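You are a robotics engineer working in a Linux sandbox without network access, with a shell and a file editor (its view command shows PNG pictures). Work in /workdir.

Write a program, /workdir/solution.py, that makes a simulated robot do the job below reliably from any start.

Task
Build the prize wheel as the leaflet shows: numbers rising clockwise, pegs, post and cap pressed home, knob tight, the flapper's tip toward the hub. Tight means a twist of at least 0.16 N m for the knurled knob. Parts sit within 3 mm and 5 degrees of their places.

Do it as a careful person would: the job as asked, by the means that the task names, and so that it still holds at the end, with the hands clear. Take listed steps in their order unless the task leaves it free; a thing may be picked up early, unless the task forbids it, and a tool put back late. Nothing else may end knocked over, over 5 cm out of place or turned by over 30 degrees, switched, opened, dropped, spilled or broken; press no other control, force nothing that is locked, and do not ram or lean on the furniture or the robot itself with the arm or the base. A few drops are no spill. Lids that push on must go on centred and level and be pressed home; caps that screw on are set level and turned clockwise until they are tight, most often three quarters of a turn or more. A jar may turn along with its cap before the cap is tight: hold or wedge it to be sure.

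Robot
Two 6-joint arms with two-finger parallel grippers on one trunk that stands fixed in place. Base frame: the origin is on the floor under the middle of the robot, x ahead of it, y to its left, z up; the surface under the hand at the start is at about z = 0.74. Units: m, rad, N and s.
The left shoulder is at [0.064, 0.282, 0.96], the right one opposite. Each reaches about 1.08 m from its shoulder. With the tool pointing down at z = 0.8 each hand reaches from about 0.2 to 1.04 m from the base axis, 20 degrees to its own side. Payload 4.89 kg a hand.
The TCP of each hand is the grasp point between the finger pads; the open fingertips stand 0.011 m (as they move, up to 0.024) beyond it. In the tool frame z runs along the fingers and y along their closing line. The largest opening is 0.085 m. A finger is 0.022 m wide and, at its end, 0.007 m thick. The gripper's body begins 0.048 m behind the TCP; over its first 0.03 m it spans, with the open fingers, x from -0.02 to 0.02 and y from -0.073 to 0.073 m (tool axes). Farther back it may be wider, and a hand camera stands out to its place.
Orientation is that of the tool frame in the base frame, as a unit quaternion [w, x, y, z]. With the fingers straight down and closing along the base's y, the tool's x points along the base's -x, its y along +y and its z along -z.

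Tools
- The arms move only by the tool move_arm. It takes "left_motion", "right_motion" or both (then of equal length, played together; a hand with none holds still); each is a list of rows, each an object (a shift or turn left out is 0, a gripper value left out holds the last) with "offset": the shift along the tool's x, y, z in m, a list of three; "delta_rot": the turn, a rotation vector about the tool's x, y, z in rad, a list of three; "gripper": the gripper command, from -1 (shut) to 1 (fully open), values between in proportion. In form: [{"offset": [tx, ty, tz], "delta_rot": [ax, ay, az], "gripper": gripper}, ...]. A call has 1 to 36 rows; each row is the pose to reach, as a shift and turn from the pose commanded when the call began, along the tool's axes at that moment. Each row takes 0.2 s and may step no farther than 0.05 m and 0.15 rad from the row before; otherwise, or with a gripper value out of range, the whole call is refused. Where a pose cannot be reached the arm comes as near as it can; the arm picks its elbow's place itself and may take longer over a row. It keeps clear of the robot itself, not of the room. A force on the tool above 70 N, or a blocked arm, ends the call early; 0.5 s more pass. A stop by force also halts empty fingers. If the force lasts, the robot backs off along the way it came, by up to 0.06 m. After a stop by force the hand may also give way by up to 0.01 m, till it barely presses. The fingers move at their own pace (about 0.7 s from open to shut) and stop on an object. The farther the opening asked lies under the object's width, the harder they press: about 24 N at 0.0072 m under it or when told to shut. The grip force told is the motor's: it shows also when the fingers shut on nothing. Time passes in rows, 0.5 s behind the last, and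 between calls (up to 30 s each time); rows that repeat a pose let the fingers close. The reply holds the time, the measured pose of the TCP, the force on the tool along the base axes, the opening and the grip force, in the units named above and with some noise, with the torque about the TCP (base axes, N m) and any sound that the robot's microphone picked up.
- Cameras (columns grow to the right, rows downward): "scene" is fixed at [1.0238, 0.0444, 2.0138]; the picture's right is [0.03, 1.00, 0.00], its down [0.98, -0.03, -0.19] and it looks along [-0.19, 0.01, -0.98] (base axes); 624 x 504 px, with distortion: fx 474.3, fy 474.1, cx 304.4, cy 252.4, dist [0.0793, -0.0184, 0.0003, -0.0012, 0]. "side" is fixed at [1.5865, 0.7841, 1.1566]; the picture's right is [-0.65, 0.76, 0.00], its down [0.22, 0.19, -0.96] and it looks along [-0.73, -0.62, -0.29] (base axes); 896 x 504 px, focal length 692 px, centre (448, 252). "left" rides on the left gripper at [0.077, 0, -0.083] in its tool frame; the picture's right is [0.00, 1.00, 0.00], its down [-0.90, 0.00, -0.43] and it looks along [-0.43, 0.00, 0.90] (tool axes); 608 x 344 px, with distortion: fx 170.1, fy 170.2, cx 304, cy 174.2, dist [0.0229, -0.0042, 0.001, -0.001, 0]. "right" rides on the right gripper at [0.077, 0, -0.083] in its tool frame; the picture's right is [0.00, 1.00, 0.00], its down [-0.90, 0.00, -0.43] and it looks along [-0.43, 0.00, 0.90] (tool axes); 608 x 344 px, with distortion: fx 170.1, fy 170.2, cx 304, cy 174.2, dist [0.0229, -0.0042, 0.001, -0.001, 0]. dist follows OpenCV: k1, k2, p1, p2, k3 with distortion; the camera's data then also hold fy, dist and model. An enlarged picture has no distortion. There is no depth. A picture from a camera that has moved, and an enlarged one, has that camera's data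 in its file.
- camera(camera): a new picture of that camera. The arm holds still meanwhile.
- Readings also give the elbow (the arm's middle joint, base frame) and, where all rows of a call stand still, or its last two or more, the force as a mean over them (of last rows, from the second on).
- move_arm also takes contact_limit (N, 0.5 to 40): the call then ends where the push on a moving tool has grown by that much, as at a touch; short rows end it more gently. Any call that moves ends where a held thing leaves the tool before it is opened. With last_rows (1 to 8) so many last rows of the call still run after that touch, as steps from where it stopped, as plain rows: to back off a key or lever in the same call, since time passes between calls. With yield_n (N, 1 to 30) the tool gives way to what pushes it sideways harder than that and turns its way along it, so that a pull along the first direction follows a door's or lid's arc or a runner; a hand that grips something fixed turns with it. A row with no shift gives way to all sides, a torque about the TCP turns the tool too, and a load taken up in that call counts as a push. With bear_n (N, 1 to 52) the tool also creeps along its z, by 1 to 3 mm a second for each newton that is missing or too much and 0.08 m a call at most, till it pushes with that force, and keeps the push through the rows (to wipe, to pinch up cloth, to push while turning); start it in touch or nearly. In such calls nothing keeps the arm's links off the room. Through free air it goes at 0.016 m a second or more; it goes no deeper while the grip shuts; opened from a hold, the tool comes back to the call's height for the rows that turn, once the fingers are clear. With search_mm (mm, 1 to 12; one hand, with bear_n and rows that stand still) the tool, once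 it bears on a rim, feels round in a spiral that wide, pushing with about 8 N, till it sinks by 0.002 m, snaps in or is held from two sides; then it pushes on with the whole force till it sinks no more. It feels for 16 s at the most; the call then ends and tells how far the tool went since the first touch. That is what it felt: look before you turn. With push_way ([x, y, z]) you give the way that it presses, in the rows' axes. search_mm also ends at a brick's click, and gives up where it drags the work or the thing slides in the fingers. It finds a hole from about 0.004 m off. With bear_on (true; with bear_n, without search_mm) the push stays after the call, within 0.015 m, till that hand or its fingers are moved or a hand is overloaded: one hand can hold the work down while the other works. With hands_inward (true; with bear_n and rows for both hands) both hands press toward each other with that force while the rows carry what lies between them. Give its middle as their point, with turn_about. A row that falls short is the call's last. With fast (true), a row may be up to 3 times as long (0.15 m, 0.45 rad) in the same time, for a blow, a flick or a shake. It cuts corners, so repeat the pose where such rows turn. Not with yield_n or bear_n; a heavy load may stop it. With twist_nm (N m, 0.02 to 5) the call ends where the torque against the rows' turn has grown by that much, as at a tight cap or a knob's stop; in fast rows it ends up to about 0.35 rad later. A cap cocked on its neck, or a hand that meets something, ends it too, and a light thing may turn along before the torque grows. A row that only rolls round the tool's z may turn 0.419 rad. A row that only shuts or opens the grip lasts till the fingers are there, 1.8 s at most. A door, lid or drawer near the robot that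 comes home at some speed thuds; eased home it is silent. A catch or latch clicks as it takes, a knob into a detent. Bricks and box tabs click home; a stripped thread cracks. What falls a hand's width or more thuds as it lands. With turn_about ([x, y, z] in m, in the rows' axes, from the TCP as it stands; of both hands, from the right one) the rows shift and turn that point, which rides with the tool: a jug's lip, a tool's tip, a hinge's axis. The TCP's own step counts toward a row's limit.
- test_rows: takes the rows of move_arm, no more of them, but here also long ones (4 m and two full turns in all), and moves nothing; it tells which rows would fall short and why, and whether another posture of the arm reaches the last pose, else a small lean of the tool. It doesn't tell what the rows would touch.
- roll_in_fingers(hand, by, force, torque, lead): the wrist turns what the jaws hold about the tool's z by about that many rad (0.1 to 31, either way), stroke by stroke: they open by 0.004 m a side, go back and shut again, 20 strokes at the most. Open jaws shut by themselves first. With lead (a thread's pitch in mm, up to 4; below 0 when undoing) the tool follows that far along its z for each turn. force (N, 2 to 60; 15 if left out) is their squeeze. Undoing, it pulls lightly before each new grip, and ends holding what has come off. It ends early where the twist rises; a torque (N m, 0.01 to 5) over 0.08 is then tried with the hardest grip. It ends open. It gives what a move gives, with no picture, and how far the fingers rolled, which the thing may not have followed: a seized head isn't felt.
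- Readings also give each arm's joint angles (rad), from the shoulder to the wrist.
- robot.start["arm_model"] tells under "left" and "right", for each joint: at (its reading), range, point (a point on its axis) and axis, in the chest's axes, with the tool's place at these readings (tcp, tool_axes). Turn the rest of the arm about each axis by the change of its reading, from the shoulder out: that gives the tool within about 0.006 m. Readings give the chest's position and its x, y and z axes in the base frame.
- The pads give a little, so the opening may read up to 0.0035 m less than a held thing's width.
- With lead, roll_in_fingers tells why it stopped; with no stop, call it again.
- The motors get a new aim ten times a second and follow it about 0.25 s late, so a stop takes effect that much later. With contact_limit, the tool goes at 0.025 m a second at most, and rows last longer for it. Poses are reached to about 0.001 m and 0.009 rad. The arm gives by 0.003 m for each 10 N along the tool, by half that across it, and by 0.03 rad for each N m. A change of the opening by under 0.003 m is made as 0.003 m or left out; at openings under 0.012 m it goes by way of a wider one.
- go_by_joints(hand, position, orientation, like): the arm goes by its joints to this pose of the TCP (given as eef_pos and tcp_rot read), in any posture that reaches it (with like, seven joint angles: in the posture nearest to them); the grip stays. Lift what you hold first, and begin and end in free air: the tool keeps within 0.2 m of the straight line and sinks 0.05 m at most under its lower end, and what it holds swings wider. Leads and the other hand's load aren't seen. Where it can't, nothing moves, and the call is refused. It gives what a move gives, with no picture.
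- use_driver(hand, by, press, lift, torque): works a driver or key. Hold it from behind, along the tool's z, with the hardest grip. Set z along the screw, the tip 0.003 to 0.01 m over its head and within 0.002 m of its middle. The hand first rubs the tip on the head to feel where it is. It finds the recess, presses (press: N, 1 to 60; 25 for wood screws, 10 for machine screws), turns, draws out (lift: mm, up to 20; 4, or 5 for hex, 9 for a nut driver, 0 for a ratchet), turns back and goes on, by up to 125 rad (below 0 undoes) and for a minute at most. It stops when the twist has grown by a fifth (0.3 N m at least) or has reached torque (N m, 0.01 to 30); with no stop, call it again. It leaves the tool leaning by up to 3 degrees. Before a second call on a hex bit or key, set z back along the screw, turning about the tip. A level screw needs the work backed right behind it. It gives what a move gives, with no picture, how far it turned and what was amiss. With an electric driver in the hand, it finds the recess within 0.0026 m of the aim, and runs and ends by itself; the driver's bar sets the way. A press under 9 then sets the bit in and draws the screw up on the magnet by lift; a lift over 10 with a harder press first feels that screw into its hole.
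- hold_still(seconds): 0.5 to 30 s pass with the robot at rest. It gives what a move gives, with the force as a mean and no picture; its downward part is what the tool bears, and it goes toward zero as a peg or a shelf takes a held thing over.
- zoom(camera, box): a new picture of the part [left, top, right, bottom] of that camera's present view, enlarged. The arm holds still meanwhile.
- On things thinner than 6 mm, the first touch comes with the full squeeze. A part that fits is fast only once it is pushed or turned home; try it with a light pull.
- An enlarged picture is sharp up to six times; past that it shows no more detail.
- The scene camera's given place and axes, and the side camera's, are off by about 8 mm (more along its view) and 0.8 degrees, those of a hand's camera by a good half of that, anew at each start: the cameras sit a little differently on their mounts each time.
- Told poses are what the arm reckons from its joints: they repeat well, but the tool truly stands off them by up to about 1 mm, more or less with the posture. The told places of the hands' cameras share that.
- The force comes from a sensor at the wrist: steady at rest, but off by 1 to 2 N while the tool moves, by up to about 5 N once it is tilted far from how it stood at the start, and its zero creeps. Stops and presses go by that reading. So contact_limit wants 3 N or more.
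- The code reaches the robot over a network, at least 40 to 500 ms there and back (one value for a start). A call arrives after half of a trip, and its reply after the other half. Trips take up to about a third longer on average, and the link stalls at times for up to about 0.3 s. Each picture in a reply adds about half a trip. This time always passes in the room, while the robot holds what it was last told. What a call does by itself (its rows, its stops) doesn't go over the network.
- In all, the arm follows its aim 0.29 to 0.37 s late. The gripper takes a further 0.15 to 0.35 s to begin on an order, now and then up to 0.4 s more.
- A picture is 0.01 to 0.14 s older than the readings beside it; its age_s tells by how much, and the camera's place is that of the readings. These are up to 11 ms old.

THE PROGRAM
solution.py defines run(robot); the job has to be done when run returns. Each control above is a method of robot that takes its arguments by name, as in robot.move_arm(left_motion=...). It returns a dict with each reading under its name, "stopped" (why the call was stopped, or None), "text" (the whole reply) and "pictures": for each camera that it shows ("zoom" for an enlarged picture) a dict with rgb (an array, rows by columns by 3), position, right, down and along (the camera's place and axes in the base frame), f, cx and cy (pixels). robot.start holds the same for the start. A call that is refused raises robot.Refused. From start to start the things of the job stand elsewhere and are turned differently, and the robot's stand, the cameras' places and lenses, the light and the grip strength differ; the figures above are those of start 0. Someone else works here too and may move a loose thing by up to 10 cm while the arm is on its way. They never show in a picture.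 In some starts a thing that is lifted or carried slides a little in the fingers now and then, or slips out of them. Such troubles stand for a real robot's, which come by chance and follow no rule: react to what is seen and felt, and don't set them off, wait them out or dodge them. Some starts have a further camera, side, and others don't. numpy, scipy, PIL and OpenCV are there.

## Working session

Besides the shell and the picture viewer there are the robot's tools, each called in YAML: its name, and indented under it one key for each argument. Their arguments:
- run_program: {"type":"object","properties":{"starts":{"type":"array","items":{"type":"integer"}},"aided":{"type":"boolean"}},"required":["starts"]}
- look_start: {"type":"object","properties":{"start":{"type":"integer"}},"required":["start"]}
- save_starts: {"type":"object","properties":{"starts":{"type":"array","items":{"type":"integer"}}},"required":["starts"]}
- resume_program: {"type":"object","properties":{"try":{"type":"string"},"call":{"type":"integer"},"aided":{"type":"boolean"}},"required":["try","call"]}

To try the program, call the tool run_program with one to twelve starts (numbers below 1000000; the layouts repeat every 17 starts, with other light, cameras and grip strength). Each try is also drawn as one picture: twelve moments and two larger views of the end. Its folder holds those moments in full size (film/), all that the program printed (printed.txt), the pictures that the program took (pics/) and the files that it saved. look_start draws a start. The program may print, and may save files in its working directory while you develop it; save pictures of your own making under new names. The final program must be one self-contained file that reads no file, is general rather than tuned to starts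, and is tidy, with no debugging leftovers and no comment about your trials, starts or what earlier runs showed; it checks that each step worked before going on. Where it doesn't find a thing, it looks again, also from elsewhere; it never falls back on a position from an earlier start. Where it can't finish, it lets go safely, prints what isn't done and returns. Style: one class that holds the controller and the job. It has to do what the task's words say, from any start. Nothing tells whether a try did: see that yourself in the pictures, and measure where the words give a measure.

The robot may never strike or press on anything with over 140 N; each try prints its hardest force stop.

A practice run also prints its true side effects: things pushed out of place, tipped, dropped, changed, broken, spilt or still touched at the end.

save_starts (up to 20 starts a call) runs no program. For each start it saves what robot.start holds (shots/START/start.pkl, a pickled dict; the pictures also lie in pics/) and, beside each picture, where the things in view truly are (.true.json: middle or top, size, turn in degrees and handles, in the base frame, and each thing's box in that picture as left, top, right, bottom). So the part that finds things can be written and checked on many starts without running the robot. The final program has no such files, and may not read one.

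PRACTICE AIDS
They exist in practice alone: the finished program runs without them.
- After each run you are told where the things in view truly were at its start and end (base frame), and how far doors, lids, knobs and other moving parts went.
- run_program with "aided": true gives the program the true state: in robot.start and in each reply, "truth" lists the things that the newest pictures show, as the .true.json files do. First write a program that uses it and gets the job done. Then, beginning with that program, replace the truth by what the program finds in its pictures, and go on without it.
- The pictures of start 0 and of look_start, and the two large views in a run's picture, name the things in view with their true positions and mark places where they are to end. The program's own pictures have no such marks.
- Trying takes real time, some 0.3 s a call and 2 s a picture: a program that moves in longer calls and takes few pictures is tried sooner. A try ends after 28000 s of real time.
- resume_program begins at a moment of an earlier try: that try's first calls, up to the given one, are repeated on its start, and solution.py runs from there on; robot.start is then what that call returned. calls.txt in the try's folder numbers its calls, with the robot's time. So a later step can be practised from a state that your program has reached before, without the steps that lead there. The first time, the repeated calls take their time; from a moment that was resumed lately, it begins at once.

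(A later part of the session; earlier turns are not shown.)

```bash
cd /workdir; cat src/c_link.py src/d_arm.py
```

```text
class Trouble(Exception):
    """A step did not work out."""


class WheelBuilder:
    """The controller and the job."""

    def __init__(self, robot):
        self.robot = robot
        self.reading = dict(robot.start)
        self.lens = {camera: self.view_of(robot.start["pictures"][camera]) for camera in ("scene", *HANDS)}
        self.mount = {hand: inverse(self.tool(hand)) @ self.lens[hand].told for hand in HANDS}
        self.trim = dict.fromkeys(self.lens, np.eye(4))  # from each camera's told pose to its true one
        self.unloaded = dict.fromkeys(HANDS, np.zeros(3))  # the force that each hand reads in free air
        self.things = {}
        self.held = None
        self.home = set()  # the parts that are pressed or screwed home
        self.focus = None  # the part that is being fitted or pressed
        self.table = None
        self.ghosts = []  # places where a close look did not bear the scene camera out
        self.doubt = 0  # setbacks since the last progress; they make the planner try other ways
        self.chance = np.random.default_rng(0)

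    def set_thing(self, name, T, seat=None):
        """Records where a thing is. A seat is its pose on the thing that carries it."""
        skirt = SKIRT if name == "wheel" and seat is not None else []
        self.things[name] = Record(T=T, seat=seat, solids=placed(KINDS[name].body.solids + skirt, T))
        for other, thing in self.things.items():
            if thing.seat is not None and SEATS[other][0] == name:
                self.set_thing(other, T @ thing.seat, thing.seat)

    def move_thing(self, name, T):
        seat = self.things[name].seat
        self.set_thing(name, T, seat if seat is None else inverse(self.things[SEATS[name][0]].T) @ T)

    def fitted(self, name):
        return name in self.things and self.things[name].seat is not None

    # ------------------------------------------------------------ moving

    def call(self, control, **arguments):
        try:
            reply = getattr(self.robot, control)(**arguments)
        except self.robot.Refused as refusal:
            raise Trouble(f"{control} was refused: {refusal}")
        self.reading.update(reply)
        if "snap" in str(reply.get("heard")):
            self.home.add(self.focus)
        if self.held:
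            name, hand = self.held.name, self.held.hand
            self.set_thing(name, self.tool(hand) @ self.held.grip)
            if "left the tool" in str(reply.get("stopped")) or self.width(hand) < self.held.width - 5 * MM:
                self.note("DROP", name, self.things[name].T)
                self.held = None
                del self.things[name]
                raise Trouble(f"the {name} slipped out of the fingers")
        return reply

    def tool(self, hand):
        return pose(self.reading[hand + "_eef_pos"], Rotation.from_quat(np.roll(self.reading[hand + "_tcp_rot"], -1)).as_matrix())

    def width(self, hand):
        return self.reading[hand + "_width"]

    def force(self, hand):
        return self.reading[hand + "_force"] - self.unloaded[hand]

    def rows(self, hand, tools, width=None):
        local = inverse(self.tool(hand)) @ np.array(tools)
        grip = {} if width is None else dict(gripper=float(np.clip(2 * width / OPEN - 1, -1, 1)))
        return [dict(offset=T[:3, 3].tolist(), delta_rot=w.tolist(), **grip) for T, w in zip(local, rotvec(local))]

    def move(self, hand, tools, width=None, **options):
        """Plays one row for each pose. Returns whether a touch ended it, as was asked."""
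        stopped = self.call("move_arm", **{hand + "_motion": self.rows(hand, tools, width)}, **options)["stopped"]
        if stopped and "as was asked" not in stopped and "search_mm" not in options:
            raise Trouble(f"the {hand} hand was {stopped}")
        return bool(stopped)

    def follow(self, hand, way, width=None, pace=1.0, **options):
        """Moves the tool along a list of close poses. Returns whether a touch ended it."""
        way = np.array(way)
        steps = np.maximum(norm(np.diff(way[:, :3, 3], axis=0)) / ROW_SHIFT,
                           norm(rotvec(way[1:] @ np.linalg.inv(way[:-1]))) / ROW_TURN) / pace
        done = np.r_[0, np.cumsum(steps + 1e-9)]
        marks = np.interp(np.linspace(0, done[-1], int(done[-1]) + 2)[1:], done, np.arange(len(way)))
        tools = [nudged(way[k], twist_between(way[k], way[k + 1]) * (mark - k))
                 for mark, k in zip(marks, np.minimum(np.int32(marks), len(way) - 2))]
        while tools:
            near = norm(rotvec(inverse(self.tool(hand)) @ np.array(tools[:35]))) < 2.0
            count = np.r_[near, False].argmin()
            batch, tools = tools[:count], tools[count:]
            if self.move(hand, batch + batch[-1:], width, **options):
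                return True
            if norm(self.tool(hand)[:3, 3] - batch[-1][:3, 3]) > 8 * MM and not options:
                raise Trouble(f"the {hand} hand fell short")
        return False

    def slide(self, hand, goal, width=None, **options):
        """Moves the tool in a straight line. Returns whether a touch ended it."""
        return self.follow(hand, self.line(self.tool(hand), goal), width, **options)

    def go(self, hand, way, width=None, pace=1.0):
        """Moves the tool through free air, along a way or straight to a pose."""
        self.follow(hand, way if way.ndim == 3 else self.line(self.tool(hand), way), width, pace)
        self.unloaded[hand] = np.array(self.reading[hand + "_force"])

    def grip(self, hand, width):
        self.move(hand, [self.tool(hand)], width)

    def relax(self, hand):
        """Takes back the push of the arm, which gives like a spring."""
        for _ in range(3):
            if norm(self.force(hand)) > 3:
                self.move(hand, [shift(*self.force(hand) * GIVE) @ self.tool(hand)] * 2)

    def travel(self, hand, goal, width=None):
        """Parks the other hand and brings this one to a pose, over or around all things."""
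        other = HANDS[hand == "left"]
        if norm(twist_between(self.tool(other), PARKED[other])) > 0.03:
            self.go(other, self.route(other, PARKED[other], self.width(other)))
        off = twist_between(self.tool(hand), goal)
        if norm(off[:3]) > 2 * MM or norm(off[3:]) > 0.02 or (width is not None and abs(width - self.width(hand)) > 4 * MM):
            self.go(hand, self.route(hand, goal, max(self.width(hand), width or 0)), width)

    def park(self):
        self.travel("left", PARKED["left"])

    def rise(self):
        """Lifts both hands from where they start and parks them, clear of the view and of all things."""
        motions = {}
        for hand in HANDS:
            start, end = self.tool(hand), PARKED[hand]
            top = pose((*start[:2, 3], end[2, 3]), start[:3, :3])
            tools = [nudged(a, twist_between(a, b) * k / count) for a, b, count in ((start, top, 4), (top, end, 12))
                     for k in range(1, count + 1)]
            motions[hand + "_motion"] = self.rows(hand, tools + [end])
        self.call("move_arm", **motions)

    # ------------------------------------------------------------ the arms and the room around them

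    @staticmethod
    def joints_for(hand, tools):
        """Pan, lift, elbow, pitch, bend and roll that give the tool these poses, elbow up."""
        x, z, place = (tools[..., :3, k] * MIRROR[hand] for k in (0, 2, 3))
        wrist = place - HAND_LENGTH * z - SHOULDER
        pan = np.arctan2(wrist[..., 1], wrist[..., 0]) - np.arcsin(WRIST_ASIDE / np.maximum(norm(wrist[..., :2]), WRIST_ASIDE))
        out = np.stack([np.cos(pan), np.sin(pan), 0 * pan], -1)
        bend = np.arccos(np.clip((z * np.cross(UP, out)).sum(-1), -1, 1))
        pitch = np.arctan2(-(z * out).sum(-1), -z[..., 2])
        back = np.sin(pitch)[..., None] * UP - np.cos(pitch)[..., None] * out
        far, high = ((wrist + WRIST_LINK * back) * out).sum(-1), wrist[..., 2] + WRIST_LINK * back[..., 2]
        elbow = np.arccos(np.clip((far ** 2 + high ** 2 - UPPER_ARM ** 2 - FOREARM ** 2) / (2 * UPPER_ARM * FOREARM), -1, 1))
        lift = np.arctan2(far, high) - np.arctan2(FOREARM * np.sin(elbow), UPPER_ARM + FOREARM * np.cos(elbow))
        roll = np.arctan2((z * np.cross(back, x)).sum(-1), (back * x).sum(-1))
        return np.stack([pan, lift, elbow, pitch, bend, roll], -1)

    @staticmethod
    def arm_at(hand, joints):
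        """The tool's poses at rows of joints, and the centres of the spheres that fill the arm."""
        (s1, s2, _, s4, s5, s6), (c1, c2, _, c4, c5, c6) = np.sin(joints).T[..., None], np.cos(joints).T[..., None]
        slope = joints[:, 1:3].sum(1)[:, None]
        out, aside = np.c_[c1, s1, 0 * c1], np.c_[-s1, c1, 0 * c1]
        upper, fore = UPPER_ARM * (s2 * out + c2 * UP), FOREARM * (np.sin(slope) * out + np.cos(slope) * UP)
        link = c4 * out - s4 * UP
        z = c5 * aside - s5 * (s4 * out + c4 * UP)
        x = -c6 * link - s6 * np.cross(z, link)
        limbs = np.stack([upper, fore, aside, WRIST_LINK * link], 1)
        place = SHOULDER + upper + fore + WRIST_ASIDE * aside + WRIST_LINK * link + HAND_LENGTH * z
        x, z, place = (v * MIRROR[hand] for v in (x, z, place))
        tools = np.tile(np.eye(4), (len(joints), 1, 1))
        tools[:, :3] = np.stack([x, np.cross(z, x), z, place], -1)
        return tools, (SHOULDER + ARM_SPHERES[:, :4] @ limbs) * MIRROR[hand]

    def in_range(self, joints):
        return ((joints > JOINT_LIMITS[0]) & (joints < JOINT_LIMITS[1])).all(-1)

    def solids(self, without=()):
        return [s for name, thing in self.things.items() if name not in without for s in thing.solids]

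    def room(self, hand, tools, spheres, solids, most=12 * MM):
        """The free room around each sphere of the hand and the arm, at each pose of the tool."""
        centres = np.concatenate([spheres[:, :3] @ tools[:, :3, :3].transpose(0, 2, 1) + tools[:, None, :3, 3],
                                  self.arm_at(hand, self.joints_for(hand, tools))[1]], 1)
        radii = np.r_[spheres[:, 3], ARM_SPHERES[:, 4]]
        other = [s for low in (0, -0.12) for s in placed(HAND, shift(z=low) @ PARKED[HANDS[hand == "left"]])]
        room = gaps(solids + other, centres.reshape(-1, 3), np.tile(radii, len(tools)), most).reshape(centres.shape[:2])
        over_table = centres[..., 2] - radii - TABLE - np.where(radii > 40 * MM, 15 * MM, 0)
        return np.where((over_table < 0) | (radii > 20 * MM), np.minimum(room, over_table), room)

    def effort(self, hand, tools, width, solids):
        """How awkward it is to bring the tool straight down to each pose; infinite where it can't be done."""
        joints, above = self.joints_for(hand, tools), self.joints_for(hand, shift(z=HOVER) @ tools)
        able = self.in_range(joints) & self.in_range(above) & (np.abs(joints - above)[:, 5] < 1)
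        cost = np.full(len(tools), np.inf)
        if able.any():
            spheres = hand_spheres(width)
            wanted = np.r_[np.maximum(2 * MM + 0.08 * norm(spheres[:, :3]), 5 * MM), [26 * MM] * len(ARM_SPHERES)]
            room = self.room(hand, tools[able], spheres, solids, 26 * MM)
            tight = np.maximum(1 - room / wanted, 0) ** 3
            _, _, elbow, _, bend, roll = joints[able].T
            posture = 0.02 * roll ** 2 + 0.3 * (bend - np.pi / 2) ** 2 + 2 * np.maximum(elbow - 2.2, 0) \
                + 2 * np.maximum(0.55 - np.minimum(elbow, above[able, 2]), 0)
            blocked = (room < np.where(wanted > 20 * MM, -3 * MM, 0.8 * MM)).any(1)
            cost[able] = np.where(blocked, np.inf, posture + 0.1 * tight.sum(1) + 1.5 * tight[:, wanted > 8 * MM].max(1)
                                  + GRAZE_COST * (room.min(1) < 0.8 * MM))
        return cost + 0.4 * self.doubt * self.chance.random(len(cost))

    def possible(self, hand, tool, width, solids):
        """Whether a pose that differs a little from the planned one will still do."""
        return self.in_range(self.joints_for(hand, tool)) and self.room(hand, tool[None], hand_spheres(width), solids).min() > -4 * MM

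    @staticmethod
    def line(start, goal):
        twist = twist_between(start, goal)
        count = int(max(norm(twist[:3]) / (5 * MM), norm(twist[3:]) / 0.03)) + 1
        return np.array([nudged(start, twist * k / count) for k in range(count + 1)])

    def column(self, hand, tool, height):
        """The joints that raise the tool to a height: straight up, but inward where the arm is too short."""
        joints = self.joints_for(hand, self.line(tool, shift(z=max(height - tool[2, 3], 0)) @ tool))
        joints[:, 1:3] += np.maximum(min(0.3, joints[0, 2]) - joints[:, 2:3], 0) * (-0.48, 1)
        return joints

    def load_spheres(self):
        """Spheres, in the tool's frame, around the part that is held."""
        edges = KINDS[self.held.name].body.edges[:, :3]
        points = carry(self.held.grip, edges[::len(edges) // 100 + 1])
        return np.c_[points, np.full(len(points), 1 * MM)]

    def route(self, hand, goal, width):
        """The lowest free way to the goal: up, over by the joints, and down."""
        start, spheres, solids = self.tool(hand), hand_spheres(width), self.solids()
        if self.held and self.held.hand == hand:
            spheres, solids = np.vstack([spheres, self.load_spheres()]), self.solids([self.held.name])
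        ways = []
        for height in TABLE + np.array([0.0, 0.1, 0.13, 0.16, 0.2, 0.25, 0.31, 0.38, 0.45]):
            up, down = self.column(hand, start, height), self.column(hand, goal, height)[::-1]
            count = int(np.abs(down[0] - up[-1]) @ (1, 0.7, 0.5, 0.4, 0.3, 0.15) / 0.012) + 2
            way = self.arm_at(hand, np.vstack([up, np.linspace(up[-1], down[0], count), down]))[0]
            room = self.room(hand, way, spheres, solids + GROUND, WAY_ROOM).min(1)
            gone = np.r_[0, np.cumsum(norm(np.diff(way[:, :3, 3], axis=0)))]
            wanted = np.minimum(np.minimum(room[0] + 0.1 * gone, room[-1] + 0.1 * (gone[-1] - gone)), WAY_ROOM)
            ways.append(((room - wanted).min(), room.min() - min(room[0], room[-1], 3 * MM), way))
            if ways[-1][0] > -2 * MM:
                return way
        _, spare, way = max(ways, key=lambda entry: entry[1] + 0.1 * entry[0])
        if spare < -2 * MM:
            raise Trouble(f"the {hand} hand has no free way")
        return way
```

```bash
cd /workdir; cat src/g_plan.py src/z_dev.py
```

```text
    # ------------------------------------------------------------ planning

    def seats(self, name):
        """The poses, in the frame of the thing that takes it, in which the part may be fitted."""
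        host, seats = SEATS[name]
        if name in SEGMENTS[1:]:
            first = self.things[SEGMENTS[0]].seat
            seats = np.array([turn(z=-60 * DEG * SEGMENTS.index(name)) @ first])
        for peg in PEGS if name in PEGS else ():
            if self.fitted(peg):
                seats = seats[norm(seats[:, :3, 3] - self.things[peg].seat[:3, 3]) > 20 * MM]
        return host, seats

    def hold_costs(self, name, poses, solids, wanted=True):
        """For each hand, grasp and pose of the part, the effort of holding it there."""
        holds = KINDS[name].holds
        costs = np.full((2, len(holds), len(poses)), np.inf)
        for k, hand in enumerate(HANDS):
            for width in {hold.span for hold in holds}:
                chosen = np.flatnonzero(np.broadcast_to(wanted, costs.shape[:2])[k] & [hold.span == width for hold in holds])
                if len(chosen):
                    tools = np.vstack([poses @ holds[g].tool for g in chosen])
                    costs[k, chosen] = self.effort(hand, tools, width + 6 * MM, solids).reshape(len(chosen), -1)
        return costs

    def takes(self, name, T, solids):
        """The alike poses of a part that rests at T, and the effort of taking it by each hand and grasp."""
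        sort = KINDS[name]
        poses = T @ ROUND if sort.turns == 1 else T[None]
        extra = [abs(hold.tilt) / (45 * DEG) * (0.1 if name in PEGS else 0.9) + hold.rough for hold in sort.holds]
        return poses, self.hold_costs(name, poses, solids) + np.c_[extra]

    @staticmethod
    def fit_holds(name):
        """Which grasps will do for fitting a part. A leaning hand has to see the part from its side."""
        tools = np.array([hold.tool for hold in KINDS[name].holds])
        lean = np.arccos(-tools[:, 2, 2].clip(-1, 1))
        fine = np.array([not hold.rough for hold in KINDS[name].holds])
        return fine & ((lean < 25 * DEG) | ((lean < 66 * DEG) & (tools[:, 2, 0] < 0)))

    def finishes(self, name, wanted):
        """For each hand and grasp the least effort of fitting the part, its seat, and by how much the
        wheel has to be turned first."""
        host, seats = self.seats(name)
        wanted = wanted & self.fit_holds(name)
        start = self.things[host].T
        best = Record(cost=np.full(wanted.shape, np.inf), seat=np.zeros((*wanted.shape, 4, 4)), turn=np.zeros(wanted.shape))
        period = 360 if name in SEGMENTS[1:] or (name in PEGS and len(seats) < len(SEATS[name][1])) else 60
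        for angle in wrap(np.arange(0, period if host == "wheel" else 1, 30) * DEG, period * DEG):
            self.move_thing(host, start @ turn(z=angle))
            costs = self.hold_costs(name, self.things[host].T @ seats, self.solids([name]), wanted)
            least = costs.min(2) + (angle != 0) * (TURN_COST + 0.1 * abs(angle))
            better = least < best.cost
            best.cost[better], best.seat[better], best.turn[better] = least[better], seats[costs.argmin(2)][better], angle
            if best.cost.min() < TURN_COST:
                break
        self.move_thing(host, start)
        return best

    def free_spots(self, name):
        """Places on the table, handy for either arm or both, where the part is in nothing's way."""
        spots = grid(*[np.arange(low + 0.08, high - 0.08, 0.02) for low, high in self.table.T])
        centres = np.c_[spots, np.full(len(spots), TABLE + 8 * MM)]
        solids = self.solids([name]) + placed(BUILT, self.things["base"].T)
        spare = gaps(solids, centres, np.full(len(spots), KINDS[name].radius), 0.06)
        remote = 0.3 * norm(spots - self.things["base"].T[:2, 3])
        awkward = np.array([np.abs(norm(spots - (SHOULDER * MIRROR[hand])[:2]) - 0.58) for hand in HANDS])
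        chosen = []
        for demerit in np.repeat([awkward.max(0), *awkward], 4, 0):
            merit = np.where(spare > 15 * MM, 3 * spare - demerit - remote, -np.inf)
            for spot in chosen:
                merit[norm(spots - spot) < 0.07] = -np.inf
            if np.isfinite(merit.max()):
                chosen.append(spots[merit.argmax()])
        return chosen

    def plan(self, name, aside=False):
        """The part's next move: into its seat, else to a place from where it can get there. None if no
        hand can get at it."""
        sort, solids = KINDS[name], self.solids([name])
        poses, take = self.takes(name, self.things[name].T, solids)
        first = take.min(2)

        def move(costs, **rest):
            k, g = np.unravel_index(costs.argmin(), costs.shape)
            return Record(name=name, hand=HANDS[k], hold=sort.holds[g], part=poses[take[k, g].argmin()],
                          cost=costs[k, g], **{key: value[k, g] for key, value in rest.items()})

        best = self.plan_drag(name) if first.min() > DRAG_COST else Record(cost=np.inf)
        if np.isfinite(first.min()):
            last = np.where([self.fit_holds(name)] * 2, 0, np.inf)
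            if not aside:
                end = self.finishes(name, np.isfinite(first))
                best = min(best, move(first + end.cost, seat=end.seat, turn=end.turn), key=lambda move: move.cost)
                if best.cost < STAGE_COST + first.min() + 0.5:
                    return best
                last = self.finishes(name, np.ones(first.shape, bool)).cost
            handy = np.isfinite(first) & (first.argsort(1).argsort(1) < 10)
            for spot in self.free_spots(name):
                poses_there = shift(*spot, TABLE) @ spins(12) @ sort.rest
                there = self.hold_costs(name, poses_there, solids, handy | np.isfinite(last))
                onward = (there + last[..., None]).min((0, 1))
                costs = first[..., None] + there + (onward.min() if sort.turns == 1 else onward) + STAGE_COST
                if costs.min() < best.cost:
                    best = move(costs.min(2), place=poses_there[costs.argmin(2)])
        return best if np.isfinite(best.cost) else None

    def plan_drag(self, name):
        """How a fingertip can pull a part over the table to where a hand can take it, or nearer to that."""
        sort, T, solids = KINDS[name], self.things[name].T, self.solids([name])
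        corners = carry(T, sort.corners)
        top = shift(*(corners.min(0) + corners.max(0))[:2] / 2, corners[:, 2].max())
        tips = np.vstack([top @ ROUND @ DOWN @ turn(y=tilt) @ shift(PAD_HALF * np.sign(tilt), 0, -fingertip(0))
                          for tilt in np.array([0, -25, 25, -40, 40, -50, 50]) * DEG])
        rim = carry(T, sort.body.edges[::len(sort.body.edges) // 40 + 1, :3])
        options = sorted(((cost, hand, k) for hand in HANDS for k, cost in enumerate(self.effort(hand, tips, 0, solids))))
        best = Record(cost=np.inf)
        for length, angle in grid((0.04, 0.07, 0.1, 0.14, 0.18), np.arange(24) * 15 * DEG):
            steps = np.array([shift(*polar(share * length, angle)) for share in np.linspace(0, 1, 13)[1:]])
            there = steps[-1] @ T
            swept = np.vstack([carry(step, rim) for step in steps])
            room = gaps(solids, swept, np.zeros(len(swept)), 12 * MM).reshape(len(steps), -1).min(1)
            inside = (there[:2, 3] > self.table[0] + 0.06).all() and (there[:2, 3] < self.table[1] - 0.06).all()
            if not inside or np.isinf(options[0][0]) or (room < np.minimum(room[0], 6 * MM)).any() or room[0] < 0:
                continue
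            far = min(norm(there[:2, 3] - (SHOULDER * MIRROR[hand])[:2]) for hand in HANDS)
            cost = DRAG_COST + 6 * length + min(self.takes(name, there, solids)[1].min(), 20 * max(far, 0.8))
            for start, hand, k in options[:6]:
                if cost + start < best.cost:
                    total = cost + max(start, self.effort(hand, steps[2::3] @ tips[k], 0, solids).max())
                    if total < best.cost:
                        best = Record(name=name, hand=hand, tool=tips[k], step=steps[-1], cost=total)
        return best

    def in_the_way(self):
        """The loose parts that would be hard to take once the wheel is on the base."""
        wheel = placed(BUILT, self.things["base"].T)
        names, order = [], [name for name in sum(STEPS[2:], []) if name in self.things]
        for k, name in enumerate(order):
            T = self.things[name].T
            if gaps(wheel, T[None, :3, 3], np.array([KINDS[name].radius]), 1.0)[0] < 0.1 and name != "post":
                others = self.solids(["wheel", *order[:k + 1]])
                before, after = (self.takes(name, T, solids)[1].min() for solids in (others, others + wheel))
                if after > before + 0.7 + 0.4 * self.doubt:
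                    names.append(name)
        return names

    def neighbours(self, name):
        """The loose parts next to a part, the nearest first."""
        centre = carry(self.things[name].T, KINDS[name].corners.mean(0))[None]
        apart = {other: gaps(self.things[other].solids, centre, np.array([KINDS[name].radius]), 1.0)[0]
                 for other in SEATS if other in self.things and other != name and not self.fitted(other)}
        return sorted((other for other in apart if apart[other] < 40 * MM), key=apart.get)

    def choose(self, names):
        """The next move toward fitting the easiest of some alike parts."""
        for name in self.in_the_way() if names == ["wheel"] else ():
            move = self.plan(name, aside=True)
            if move:
                return move
        moves = [move for move in map(self.plan, names) if move]
        if moves:
            return min(moves, key=lambda move: move.cost)
        for other in sum(map(self.neighbours, names), []):
            move = self.plan(other, aside=True)
            if move:
                return move
        raise Trouble(f"no hand can take the {names[0]}")



# ======== development hooks (not part of the final program)
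import base64, pickle, time, traceback, zlib
np.set_printoptions(precision=2, suppress=True, linewidth=200)
STATE = None
STOP = None


class Dev(WheelBuilder):
    calls = 0
    shots = 0
    truth = {}

    def call(self, control, **arguments):
        self.calls += 1
        reply = super().call(control, **arguments)
        if reply.get("stopped"):
            print("   stop:", str(reply["stopped"])[:110])
        if reply.get("heard"):
            print("[%d] heard" % self.calls, reply["heard"], self.focus)
        if reply.get("truth"):
            self.truth = reply["truth"]
        return reply

    def rise(self):
        if not STATE:
            super().rise()

    def note(self, *args):
        out, T = [], None
        for a in args:
            if isinstance(a, np.ndarray) and a.shape == (4, 4):
                T = a
                out.append("(%.1f %.1f %.1f h%.1f t%.1f)" % (*(a[:3, 3] * 1000 - (0, 0, 740)), heading(a) / DEG, np.arccos(min(a[2, 2], 1)) / DEG))
            elif isinstance(a, Record) and hasattr(a, "rgb"):
                im = np.clip(np.maximum(a.rgb, 0) ** (1 / GAMMA) * 255 - 14, 0, 255).astype(np.uint8)[:, :, ::-1].copy()
                for p in self.seen_edges(a, KINDS[args[1]].body, T)[1]:
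                    cv2.circle(im, (int(p[0] * 16), int(p[1] * 16)), 10, (255, 0, 255), -1, cv2.LINE_AA, 4)
                self.shots += 1
                tag = "v%03d_%s_%s" % (self.shots, args[0], args[1].replace(" ", ""))
                cv2.imwrite(tag + ".jpg", im)
                keep = {**vars(a), "rgb": a.rgb.astype(np.float16)}
                pickle.dump((keep, args[1], T, {n: (t.T, t.seat) for n, t in self.things.items()}, self.held and vars(self.held), {h: self.tool(h) for h in HANDS}), open(tag + ".pkl", "wb"))
                out.append("v%03d" % self.shots)
            elif isinstance(a, Record) and hasattr(a, "step"):
                out.append("%s %s DRAG %s cost %.1f" % (a.name, a.hand, a.step[:2, 3], a.cost))
            elif isinstance(a, Record):
                out.append("%s %s %s tilt %d w%.0f cost %.1f turn %d %s" % (a.name, a.hand, "rough" * a.hold.rough, round(a.hold.tilt / DEG), a.hold.width / MM, a.cost, round(getattr(a, "turn", 0) / DEG), a.place[:2, 3] if hasattr(a, "place") else ""))
            elif isinstance(a, float):
                out.append("%.4g" % a)
            elif isinstance(a, np.ndarray) and args[0] in ('calibrate', 'adjust') and a.shape == (3,):
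                out.append(str(a * 1000))
            else:
                out.append(str(a))
        if args[0] != "find":
            print("[%d %.0fs]" % (self.calls, self.reading["time"]), *out)

    def checkpoint(self):
        keep = {k: v for k, v in vars(self).items() if k not in ("robot", "lens")}
        keep["reading"] = {k: v for k, v in self.reading.items() if k != "pictures"}
        keep["things"] = {n: (t.T, t.seat) for n, t in self.things.items()}
        keep["lens"] = {c: Record(**{**vars(v), "rgb": None}) for c, v in self.lens.items()}
        pickle.dump(keep, open("state%04d.pkl" % self.calls, "wb"))
        print("== checkpoint", self.calls, "real %.0f" % (time.time() - BEGAN))
        if STOP and self.fitted(STOP):
            raise KeyboardInterrupt


def run(robot):
    global BEGAN
    BEGAN = time.time()
    if STATE:
        job = Dev.__new__(Dev)
        vars(job).update(pickle.loads(zlib.decompress(base64.b64decode(STATE))))
        job.robot, things, job.things = robot, job.things, {}
        for name, (T, seat) in things.items():
            job.set_thing(name, T, seat)
        job.reading.update(robot.start)
    else:
        job = Dev(robot)
    try:
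        job.build()
    except KeyboardInterrupt:
        pass
    except Exception:
        print(traceback.format_exc()[-700:])
    print("real %.0f s, %d calls" % (time.time() - BEGAN, job.calls))
    print("\n" * 1900)
```

```bash
cd /workdir; cat src/i_job.py
```

```text
    # ------------------------------------------------------------ handling

    def opening(self, hand, tool, width, solids):
        """The widest useful opening around a part for which the fingers have room."""
        for spare in np.array([20, 14, 10, 8]) * MM:
            if self.room(hand, tool[None], hand_spheres(width + spare), solids).min() > 2.5 * MM:
                return width + spare
        return width + 6 * MM

    @staticmethod
    def alike(name, T, like):
        """Of the poses that are all the same as T for a round part, the one nearest to like."""
        return T @ turn(z=heading(inverse(T) @ like)) if KINDS[name].turns == 1 or name in PEGS else T

    def lift(self, hand, height=HOVER):
        self.relax(hand)
        self.go(hand, shift(z=height) @ self.tool(hand), pace=0.5)

    def descend(self, hand, tool, width, name):
        """Brings the open fingers down around a thing."""
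        over = max(s.corners[:, 2].max() for s in self.things[name].solids) - tool[2, 3] + fingertip(width)
        self.go(hand, shift(z=max(over, 10 * MM) + 6 * MM) @ tool, width)
        self.slide(hand, tool, contact_limit=6)
        self.note("at grasp", twist_between(tool, self.tool(hand)) / MM, self.force(hand))
        if self.tool(hand)[2, 3] > tool[2, 3] + 2.5 * MM:
            raise Trouble(f"the fingers met something at the {name}")
        self.relax(hand)

    def take(self, move):
        """Looks at a part from above, grips it and lifts it. Returns False if it lies otherwise than planned."""
        hand, name, hold = move.hand, move.name, move.hold
        self.travel(hand, shift(z=HOVER + KINDS[name].rest[2, 3]) @ move.part @ hold.tool, hold.span + 20 * MM)
        self.measure(hand, name)
        part = self.alike(name, self.things[name].T, move.part)
        tool, solids = part @ hold.tool, self.solids([name])
        if norm(twist_between(move.part, part)[3:]) > 0.5 or np.isinf(self.effort(hand, tool[None], hold.span + 6 * MM, solids)):
            return False
        self.descend(hand, tool, self.opening(hand, tool, hold.span, solids), name)
        self.grip(hand, 0)
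        self.note("grip", self.width(hand), hold.width, self.force(hand))
        if not hold.width - 4 * MM < self.width(hand) < hold.span + 2 * MM:
            raise Trouble(f"the fingers missed the {name}")
        grip = inverse(self.tool(hand)) @ tool @ inverse(hold.square)
        grip[1, 3] = inverse(hold.square)[1, 3]
        self.held = Record(hand=hand, name=name, grip=grip, width=hold.width)
        self.lift(hand)
        return True

    def let_go(self):
        """Opens the fingers and lifts them off."""
        hand, name = self.held.hand, self.held.name
        self.relax(hand)
        self.held = None
        self.grip(hand, self.opening(hand, self.tool(hand), self.width(hand) + 1.5 * MM, self.solids([name])))
        self.lift(hand)

    def height_over(self, place):
        return self.things[self.held.name].T[2, 3] - place[2, 3]

    def set_down(self, place):
        """Lays the held part on a free place of the table."""
        hand, name, planned = self.held.hand, self.held.name, place @ inverse(self.held.grip)
        self.travel(hand, shift(z=25 * MM) @ planned)
        self.slide(hand, shift(z=-6 * MM) @ planned, contact_limit=4)
        self.note("laid", name, self.height_over(place) / MM)
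        self.let_go()
        self.set_thing(name, place)

    def lay_aside(self):
        """Lays the held part down wherever the hand can do so best."""
        hand, name = self.held.hand, self.held.name
        places = np.vstack([shift(*spot, TABLE) @ spins(12) @ KINDS[name].rest for spot in self.free_spots(name)])
        costs = self.effort(hand, places @ inverse(self.held.grip), self.held.width + 8 * MM, self.solids([name]))
        self.set_down(places[costs.argmin()])

    def bear(self, hand, force, tools=None, **options):
        """Bears straight down with a force, in one place or along a way."""
        self.move(hand, tools or [self.tool(hand)] * 6, bear_n=force, push_way=(-self.tool(hand)[2, :3]).tolist(), **options)

    def drag(self, move):
        """Pulls a part over the table with the shut fingertips."""
        hand, name, before = move.hand, move.name, self.middle(move.name)
        self.travel(hand, shift(z=HOVER) @ move.tool, OPEN / 2)
        self.measure(hand, name)
        tool = shift(*self.middle(name) - before) @ move.tool
        self.go(hand, shift(z=CLOSE) @ tool, 0)
        if not self.slide(hand, shift(z=-5 * MM) @ tool, contact_limit=4):
            raise Trouble(f"the fingertips missed the {name}")
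        self.bear(hand, 4)
        self.bear(hand, 4, list(self.line(self.tool(hand), move.step @ self.tool(hand))[::2]))
        self.set_thing(name, move.step @ self.things[name].T)
        self.lift(hand)

    def goal_for(self, place, planned):
        """The tool's pose that brings the held part to a place, near to the planned pose of the tool."""
        return self.alike(self.held.name, place, planned @ self.held.grip) @ inverse(self.held.grip)

    def rocked(self, name, place):
        """A peg's place as it leans when the wheel rocks under the push on its rim."""
        if name not in PEGS:
            return place
        axis = np.cross(UP, unit((place - self.things["wheel"].T)[:3, 3]))
        return nudged(place @ shift(z=10 * MM), np.r_[0, 0, 0, axis * 2 * DEG]) @ shift(z=-10 * MM)

    def insert(self, place, planned, search):
        """Lowers the held part into a place, with a last look at it just before it can meet a rim.
        Returns whether it went in."""
        hand, name, fitting = self.held.hand, self.held.name, FITTINGS[self.held.name]
        self.slide(hand, shift(z=fitting.entry + 8 * MM) @ self.goal_for(place, planned), contact_limit=5)
        self.measure_load()
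        goal = self.goal_for(place, planned)
        if not self.possible(hand, goal, self.held.width, self.solids([name])):
            raise Trouble(f"the {name} has slid too far in the fingers")
        over, end = shift(z=fitting.entry + 5 * MM) @ goal, shift(z=fitting.lowest) @ goal
        self.follow(hand, [*self.line(self.tool(hand), over), *self.line(over, end)], contact_limit=5)
        self.note("down", name, self.height_over(place) / MM, self.force(hand), twist_between(goal, self.tool(hand)) / MM)
        if search and self.height_over(place) > fitting.within:
            self.bear(hand, 8, search_mm=4)
            self.relax(hand)
            self.slide(hand, shift(z=min(fitting.lowest - self.height_over(place), 0)) @ self.tool(hand), contact_limit=5)
            self.note("searched", name, self.height_over(place) / MM, self.force(hand), twist_between(goal, self.tool(hand)) / MM)
        return -6.5 * MM < self.height_over(place) < fitting.within

    def fit(self, move):
        """Brings the held part into its seat, lets it go and checks it there."""
        hand, name, host = move.hand, move.name, SEATS[move.name][0]
        eye = (move.seat @ move.hold.tool @ self.mount[hand])[2, 3] - move.seat[2, 3]
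        above = shift(z=max(FITTINGS[name].entry + 30 * MM, 75 * MM - eye))
        self.focus = name
        self.home.discard(name)
        for attempt in range(3):
            self.travel(hand, above @ self.things[host].T @ move.seat @ move.hold.tool)
            self.measure_seat(hand, name)
            place = self.things[host].T @ move.seat
            if self.insert(self.rocked(name, place), place @ move.hold.tool, attempt > 0):
                self.let_go()
                seat = self.alike(name, move.seat, np.eye(4))
                self.set_thing(name, self.things[host].T @ seat, seat)
                self.inspect(hand, name)
                return
            self.lift(hand, above[2, 3] - self.height_over(place))
        raise Trouble(f"the {name} doesn't go into its seat")

    def handiest(self, name, tools, width, angles=(0,)):
        """Of the tool's poses in a fitted thing's frame, the one that serves best while the thing, or the
        wheel that carries it, turns by the angles. Returns the effort, the hand and the pose."""
        T = self.things[name].T
        axle = self.things["wheel"].T if name in PEGS else T
        ways = np.array([axle @ turn(z=angle) @ inverse(axle) @ T for angle in angles])[:, None] @ tools
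        options = []
        for hand in HANDS:
            joints = self.joints_for(hand, ways)
            costs = self.effort(hand, ways.reshape(-1, 4, 4), width, self.solids([name, *PEGS])).reshape(len(ways), -1).max(0)
            costs += 0.1 * np.abs(joints[0] - self.joints_for(hand, self.tool(hand))).sum(1)
            costs[(np.abs(np.diff(joints[..., 5], axis=0)) > 1).any(0)] = np.inf
            options.append((costs.min(), hand, tools[costs.argmin()]))
        return min(options, key=lambda option: option[0])

    def reach_for(self, name, tools, width, angles=(0,)):
        """Brings the handier hand over a fitted thing. Returns it and its best pose in the thing's frame."""
        cost, hand, tool = self.handiest(name, tools, width, angles)
        if np.isinf(cost):
            raise Trouble(f"no hand can get at the {name}")
        above = shift(z=40 * MM) @ self.things[name].T @ tool
        self.travel(hand, above, width)
        self.inspect(hand, name)
        self.travel(hand, above, width)
        return hand, tool

    def spin(self, name, angle):
        """Turns the wheel on its axle or the flapper on its pin."""
        handle = HANDLES[name if name == "flapper" else "peg" if self.fitted("cover") else "hub"]
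        shares, width = np.linspace(0, 1, int(abs(angle) / (8 * DEG)) + 2), handle.width + 8 * MM
        goal = self.things[name].T @ turn(z=angle)
        hand, tool = self.reach_for(name, handle.tools, width, angle * shares)
        start = self.things[name].T
        angle += wrap(heading(inverse(start) @ goal) - angle)
        self.descend(hand, start @ tool, width, name)
        self.grip(hand, handle.width - 3 * MM)
        self.follow(hand, [start @ turn(z=angle * share) @ tool for share in shares], pace=0.7)
        self.note("turned", self.force(hand), self.reading[hand + "_ft_torque"])
        self.grip(hand, width)
        self.move_thing(name, start @ turn(z=angle))
        self.lift(hand)
        self.inspect(hand, name)

    def tighten(self):
        """Screws the knob down till it is tight."""
        handle = HANDLES["knob"]
        hand, tool = self.reach_for("knob", handle.tools, handle.width + 8 * MM, span(0.9, 0.45))
        tool = self.things["knob"].T @ tool
        self.slide(hand, shift(z=28 * MM) @ tool)
        for _ in range(6):
            self.slide(hand, tool, contact_limit=6)
            reply = self.call("roll_in_fingers", hand=hand, by=17, lead=THREAD_LEAD, torque=TIGHT, force=30)
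            self.note("rolled", twist_between(tool, self.tool(hand)) / MM, self.force(hand))
            if reply["stopped"]:
                self.lift(hand)
                return
        raise Trouble("the knob doesn't get tight")

    def secure(self, name):
        """Presses or screws a part home. It is home once it snaps or the shut fingertips find it low enough."""
        tops = ROUND @ shift(z=KINDS[name].corners[:, 2].max()) @ DOWN @ shift(z=-fingertip(0))
        if name == "knob":
            self.tighten()
        elif name in PEGS and self.handiest(name, tops, 0)[0] > 2 * TURN_COST:
            angles = np.array([-90, -60, -30, 30, 60, 90]) * DEG
            self.spin("wheel", min(angles, key=lambda angle: self.handiest(name, tops, 0, [angle])[0] + 0.1 * abs(angle)))
        hand, tool = self.reach_for(name, tops, 0)
        tool, self.focus = self.things[name].T @ tool, name
        self.go(hand, shift(z=14 * MM) @ tool)
        if not self.slide(hand, shift(z=-10 * MM) @ tool, contact_limit=5):
            raise Trouble(f"the fingertips missed the {name}")
        self.note("touched", name, twist_between(tool, self.tool(hand)) / MM, self.force(hand))
        for force, reach in [(6, 0)] if name == "knob" else PUSHES:
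            self.move(hand, [shift(*self.force(hand) * GIVE * (1, 1, 0)) @ self.tool(hand)])
            strokes = [shift(*reach * at) @ self.tool(hand) for at in WIGGLE if reach]
            self.bear(hand, force, [self.tool(hand)] * 3 + strokes + [self.tool(hand)] * 3)
            if self.tool(hand)[2, 3] - tool[2, 3] < FITTINGS[name].home:
                self.home.add(name)
            self.note("pressed", name, force, name in self.home, twist_between(tool, self.tool(hand)) / MM, self.force(hand))
            if name in self.home:
                break
        self.lift(hand, 40 * MM)
        self.inspect(hand, name)
        if name not in self.home:
            raise Trouble(f"the {name} doesn't go home")

    # ------------------------------------------------------------ the job

    def advance(self, names):
        """Makes the next move toward fitting the easiest of some alike parts."""
        if self.missing(names) == names:
            raise Trouble(f"the {names[0]} isn't to be seen")
        move = self.choose([name for name in names if name in self.things])
        self.note("plan", move)
        if hasattr(move, "step"):
            self.drag(move)
        elif getattr(move, "turn", 0):
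            self.spin("wheel", move.turn)
        elif not self.take(move):
            return
        elif hasattr(move, "place"):
            self.set_down(move.place)
        else:
            self.fit(move)

    def turn_due(self, name):
        """How far the wheel has to turn for its blue segment to face the post, or the flapper for its tip
        to face the hub."""
        T, goal = (self.things[SEGMENTS[4]].T, 0) if name == "wheel" else (self.things[name].T, np.pi)
        return wrap(goal - heading(inverse(self.things["base"].T) @ T))

    def undone(self):
        return [name for name in sum(STEPS, []) if not self.fitted(name) or not (FITTINGS[name].home is None or name in self.home)]

    def due(self):
        """The parts that the leaflet's first open step still asks for."""
        return next(filter(None, ([name for name in names if name in self.undone()] for names in STEPS)), [])

    def next_move(self):
        """Does the next thing of the leaflet's first open step."""
        if self.table is None:
            self.get_bearings()
        if self.due() == ["cover"]:
            self.review(SEGMENTS)
        due = self.due()
        loose = [name for name in due if not self.fitted(name)]
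        if self.fitted("flapper") and abs(self.turn_due("flapper")) > 2.5 * DEG:
            self.spin("flapper", self.turn_due("flapper"))
        elif loose in (["cover"], ["flapper"]) and abs(self.turn_due("wheel")) > 5 * DEG:
            self.spin("wheel", np.clip(self.turn_due("wheel"), -120 * DEG, 120 * DEG))
        elif loose:
            self.advance(loose)
        else:
            self.secure(due[0])
        if due and not self.due():
            self.review(["flapper"])

    def finished(self):
        return not self.undone() and abs(self.turn_due("flapper")) <= 2.5 * DEG

    def clear_hands(self):
        """Gets the hands empty and away from all things."""
        for hand in HANDS:
            if self.tool(hand)[2, 3] < TABLE + 0.14:
                if not self.held and self.reading[hand + "_finger_force"] > 2:
                    self.grip(hand, self.width(hand) + 8 * MM)
                self.lift(hand, TABLE + 0.15 - self.tool(hand)[2, 3])
        if self.held:
            self.lay_aside()
        self.park()

    def build(self):
        """Works through the leaflet. After a setback it clears the hands and takes stock."""
        self.rise()
        troubled, moves, fewest = False, 0, np.inf
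        while not self.finished() and self.doubt < MOST_SETBACKS and moves < MOST_MOVES:
            try:
                if troubled:
                    self.clear_hands()
                    if self.table is not None:
                        self.survey()
                troubled, moves = False, moves + 1
                self.checkpoint()
                self.next_move()
            except Trouble as trouble:
                print(f"Setback: {trouble}.")
                troubled, self.doubt = True, self.doubt + 1
            left = len(self.undone()) + sum(not self.fitted(name) for name in SEATS)
            if left < fewest:
                self.doubt, self.ghosts, moves, fewest = 0, [], 0, left
        try:
            self.clear_hands()
        except Trouble as trouble:
            print(f"The hands aren't clear: {trouble}.")
        print("The prize wheel is built." if self.finished() else f"Not done: {', '.join(self.undone()) or 'aiming the flapper'}.")


def run(robot):
    WheelBuilder(robot).build()
```

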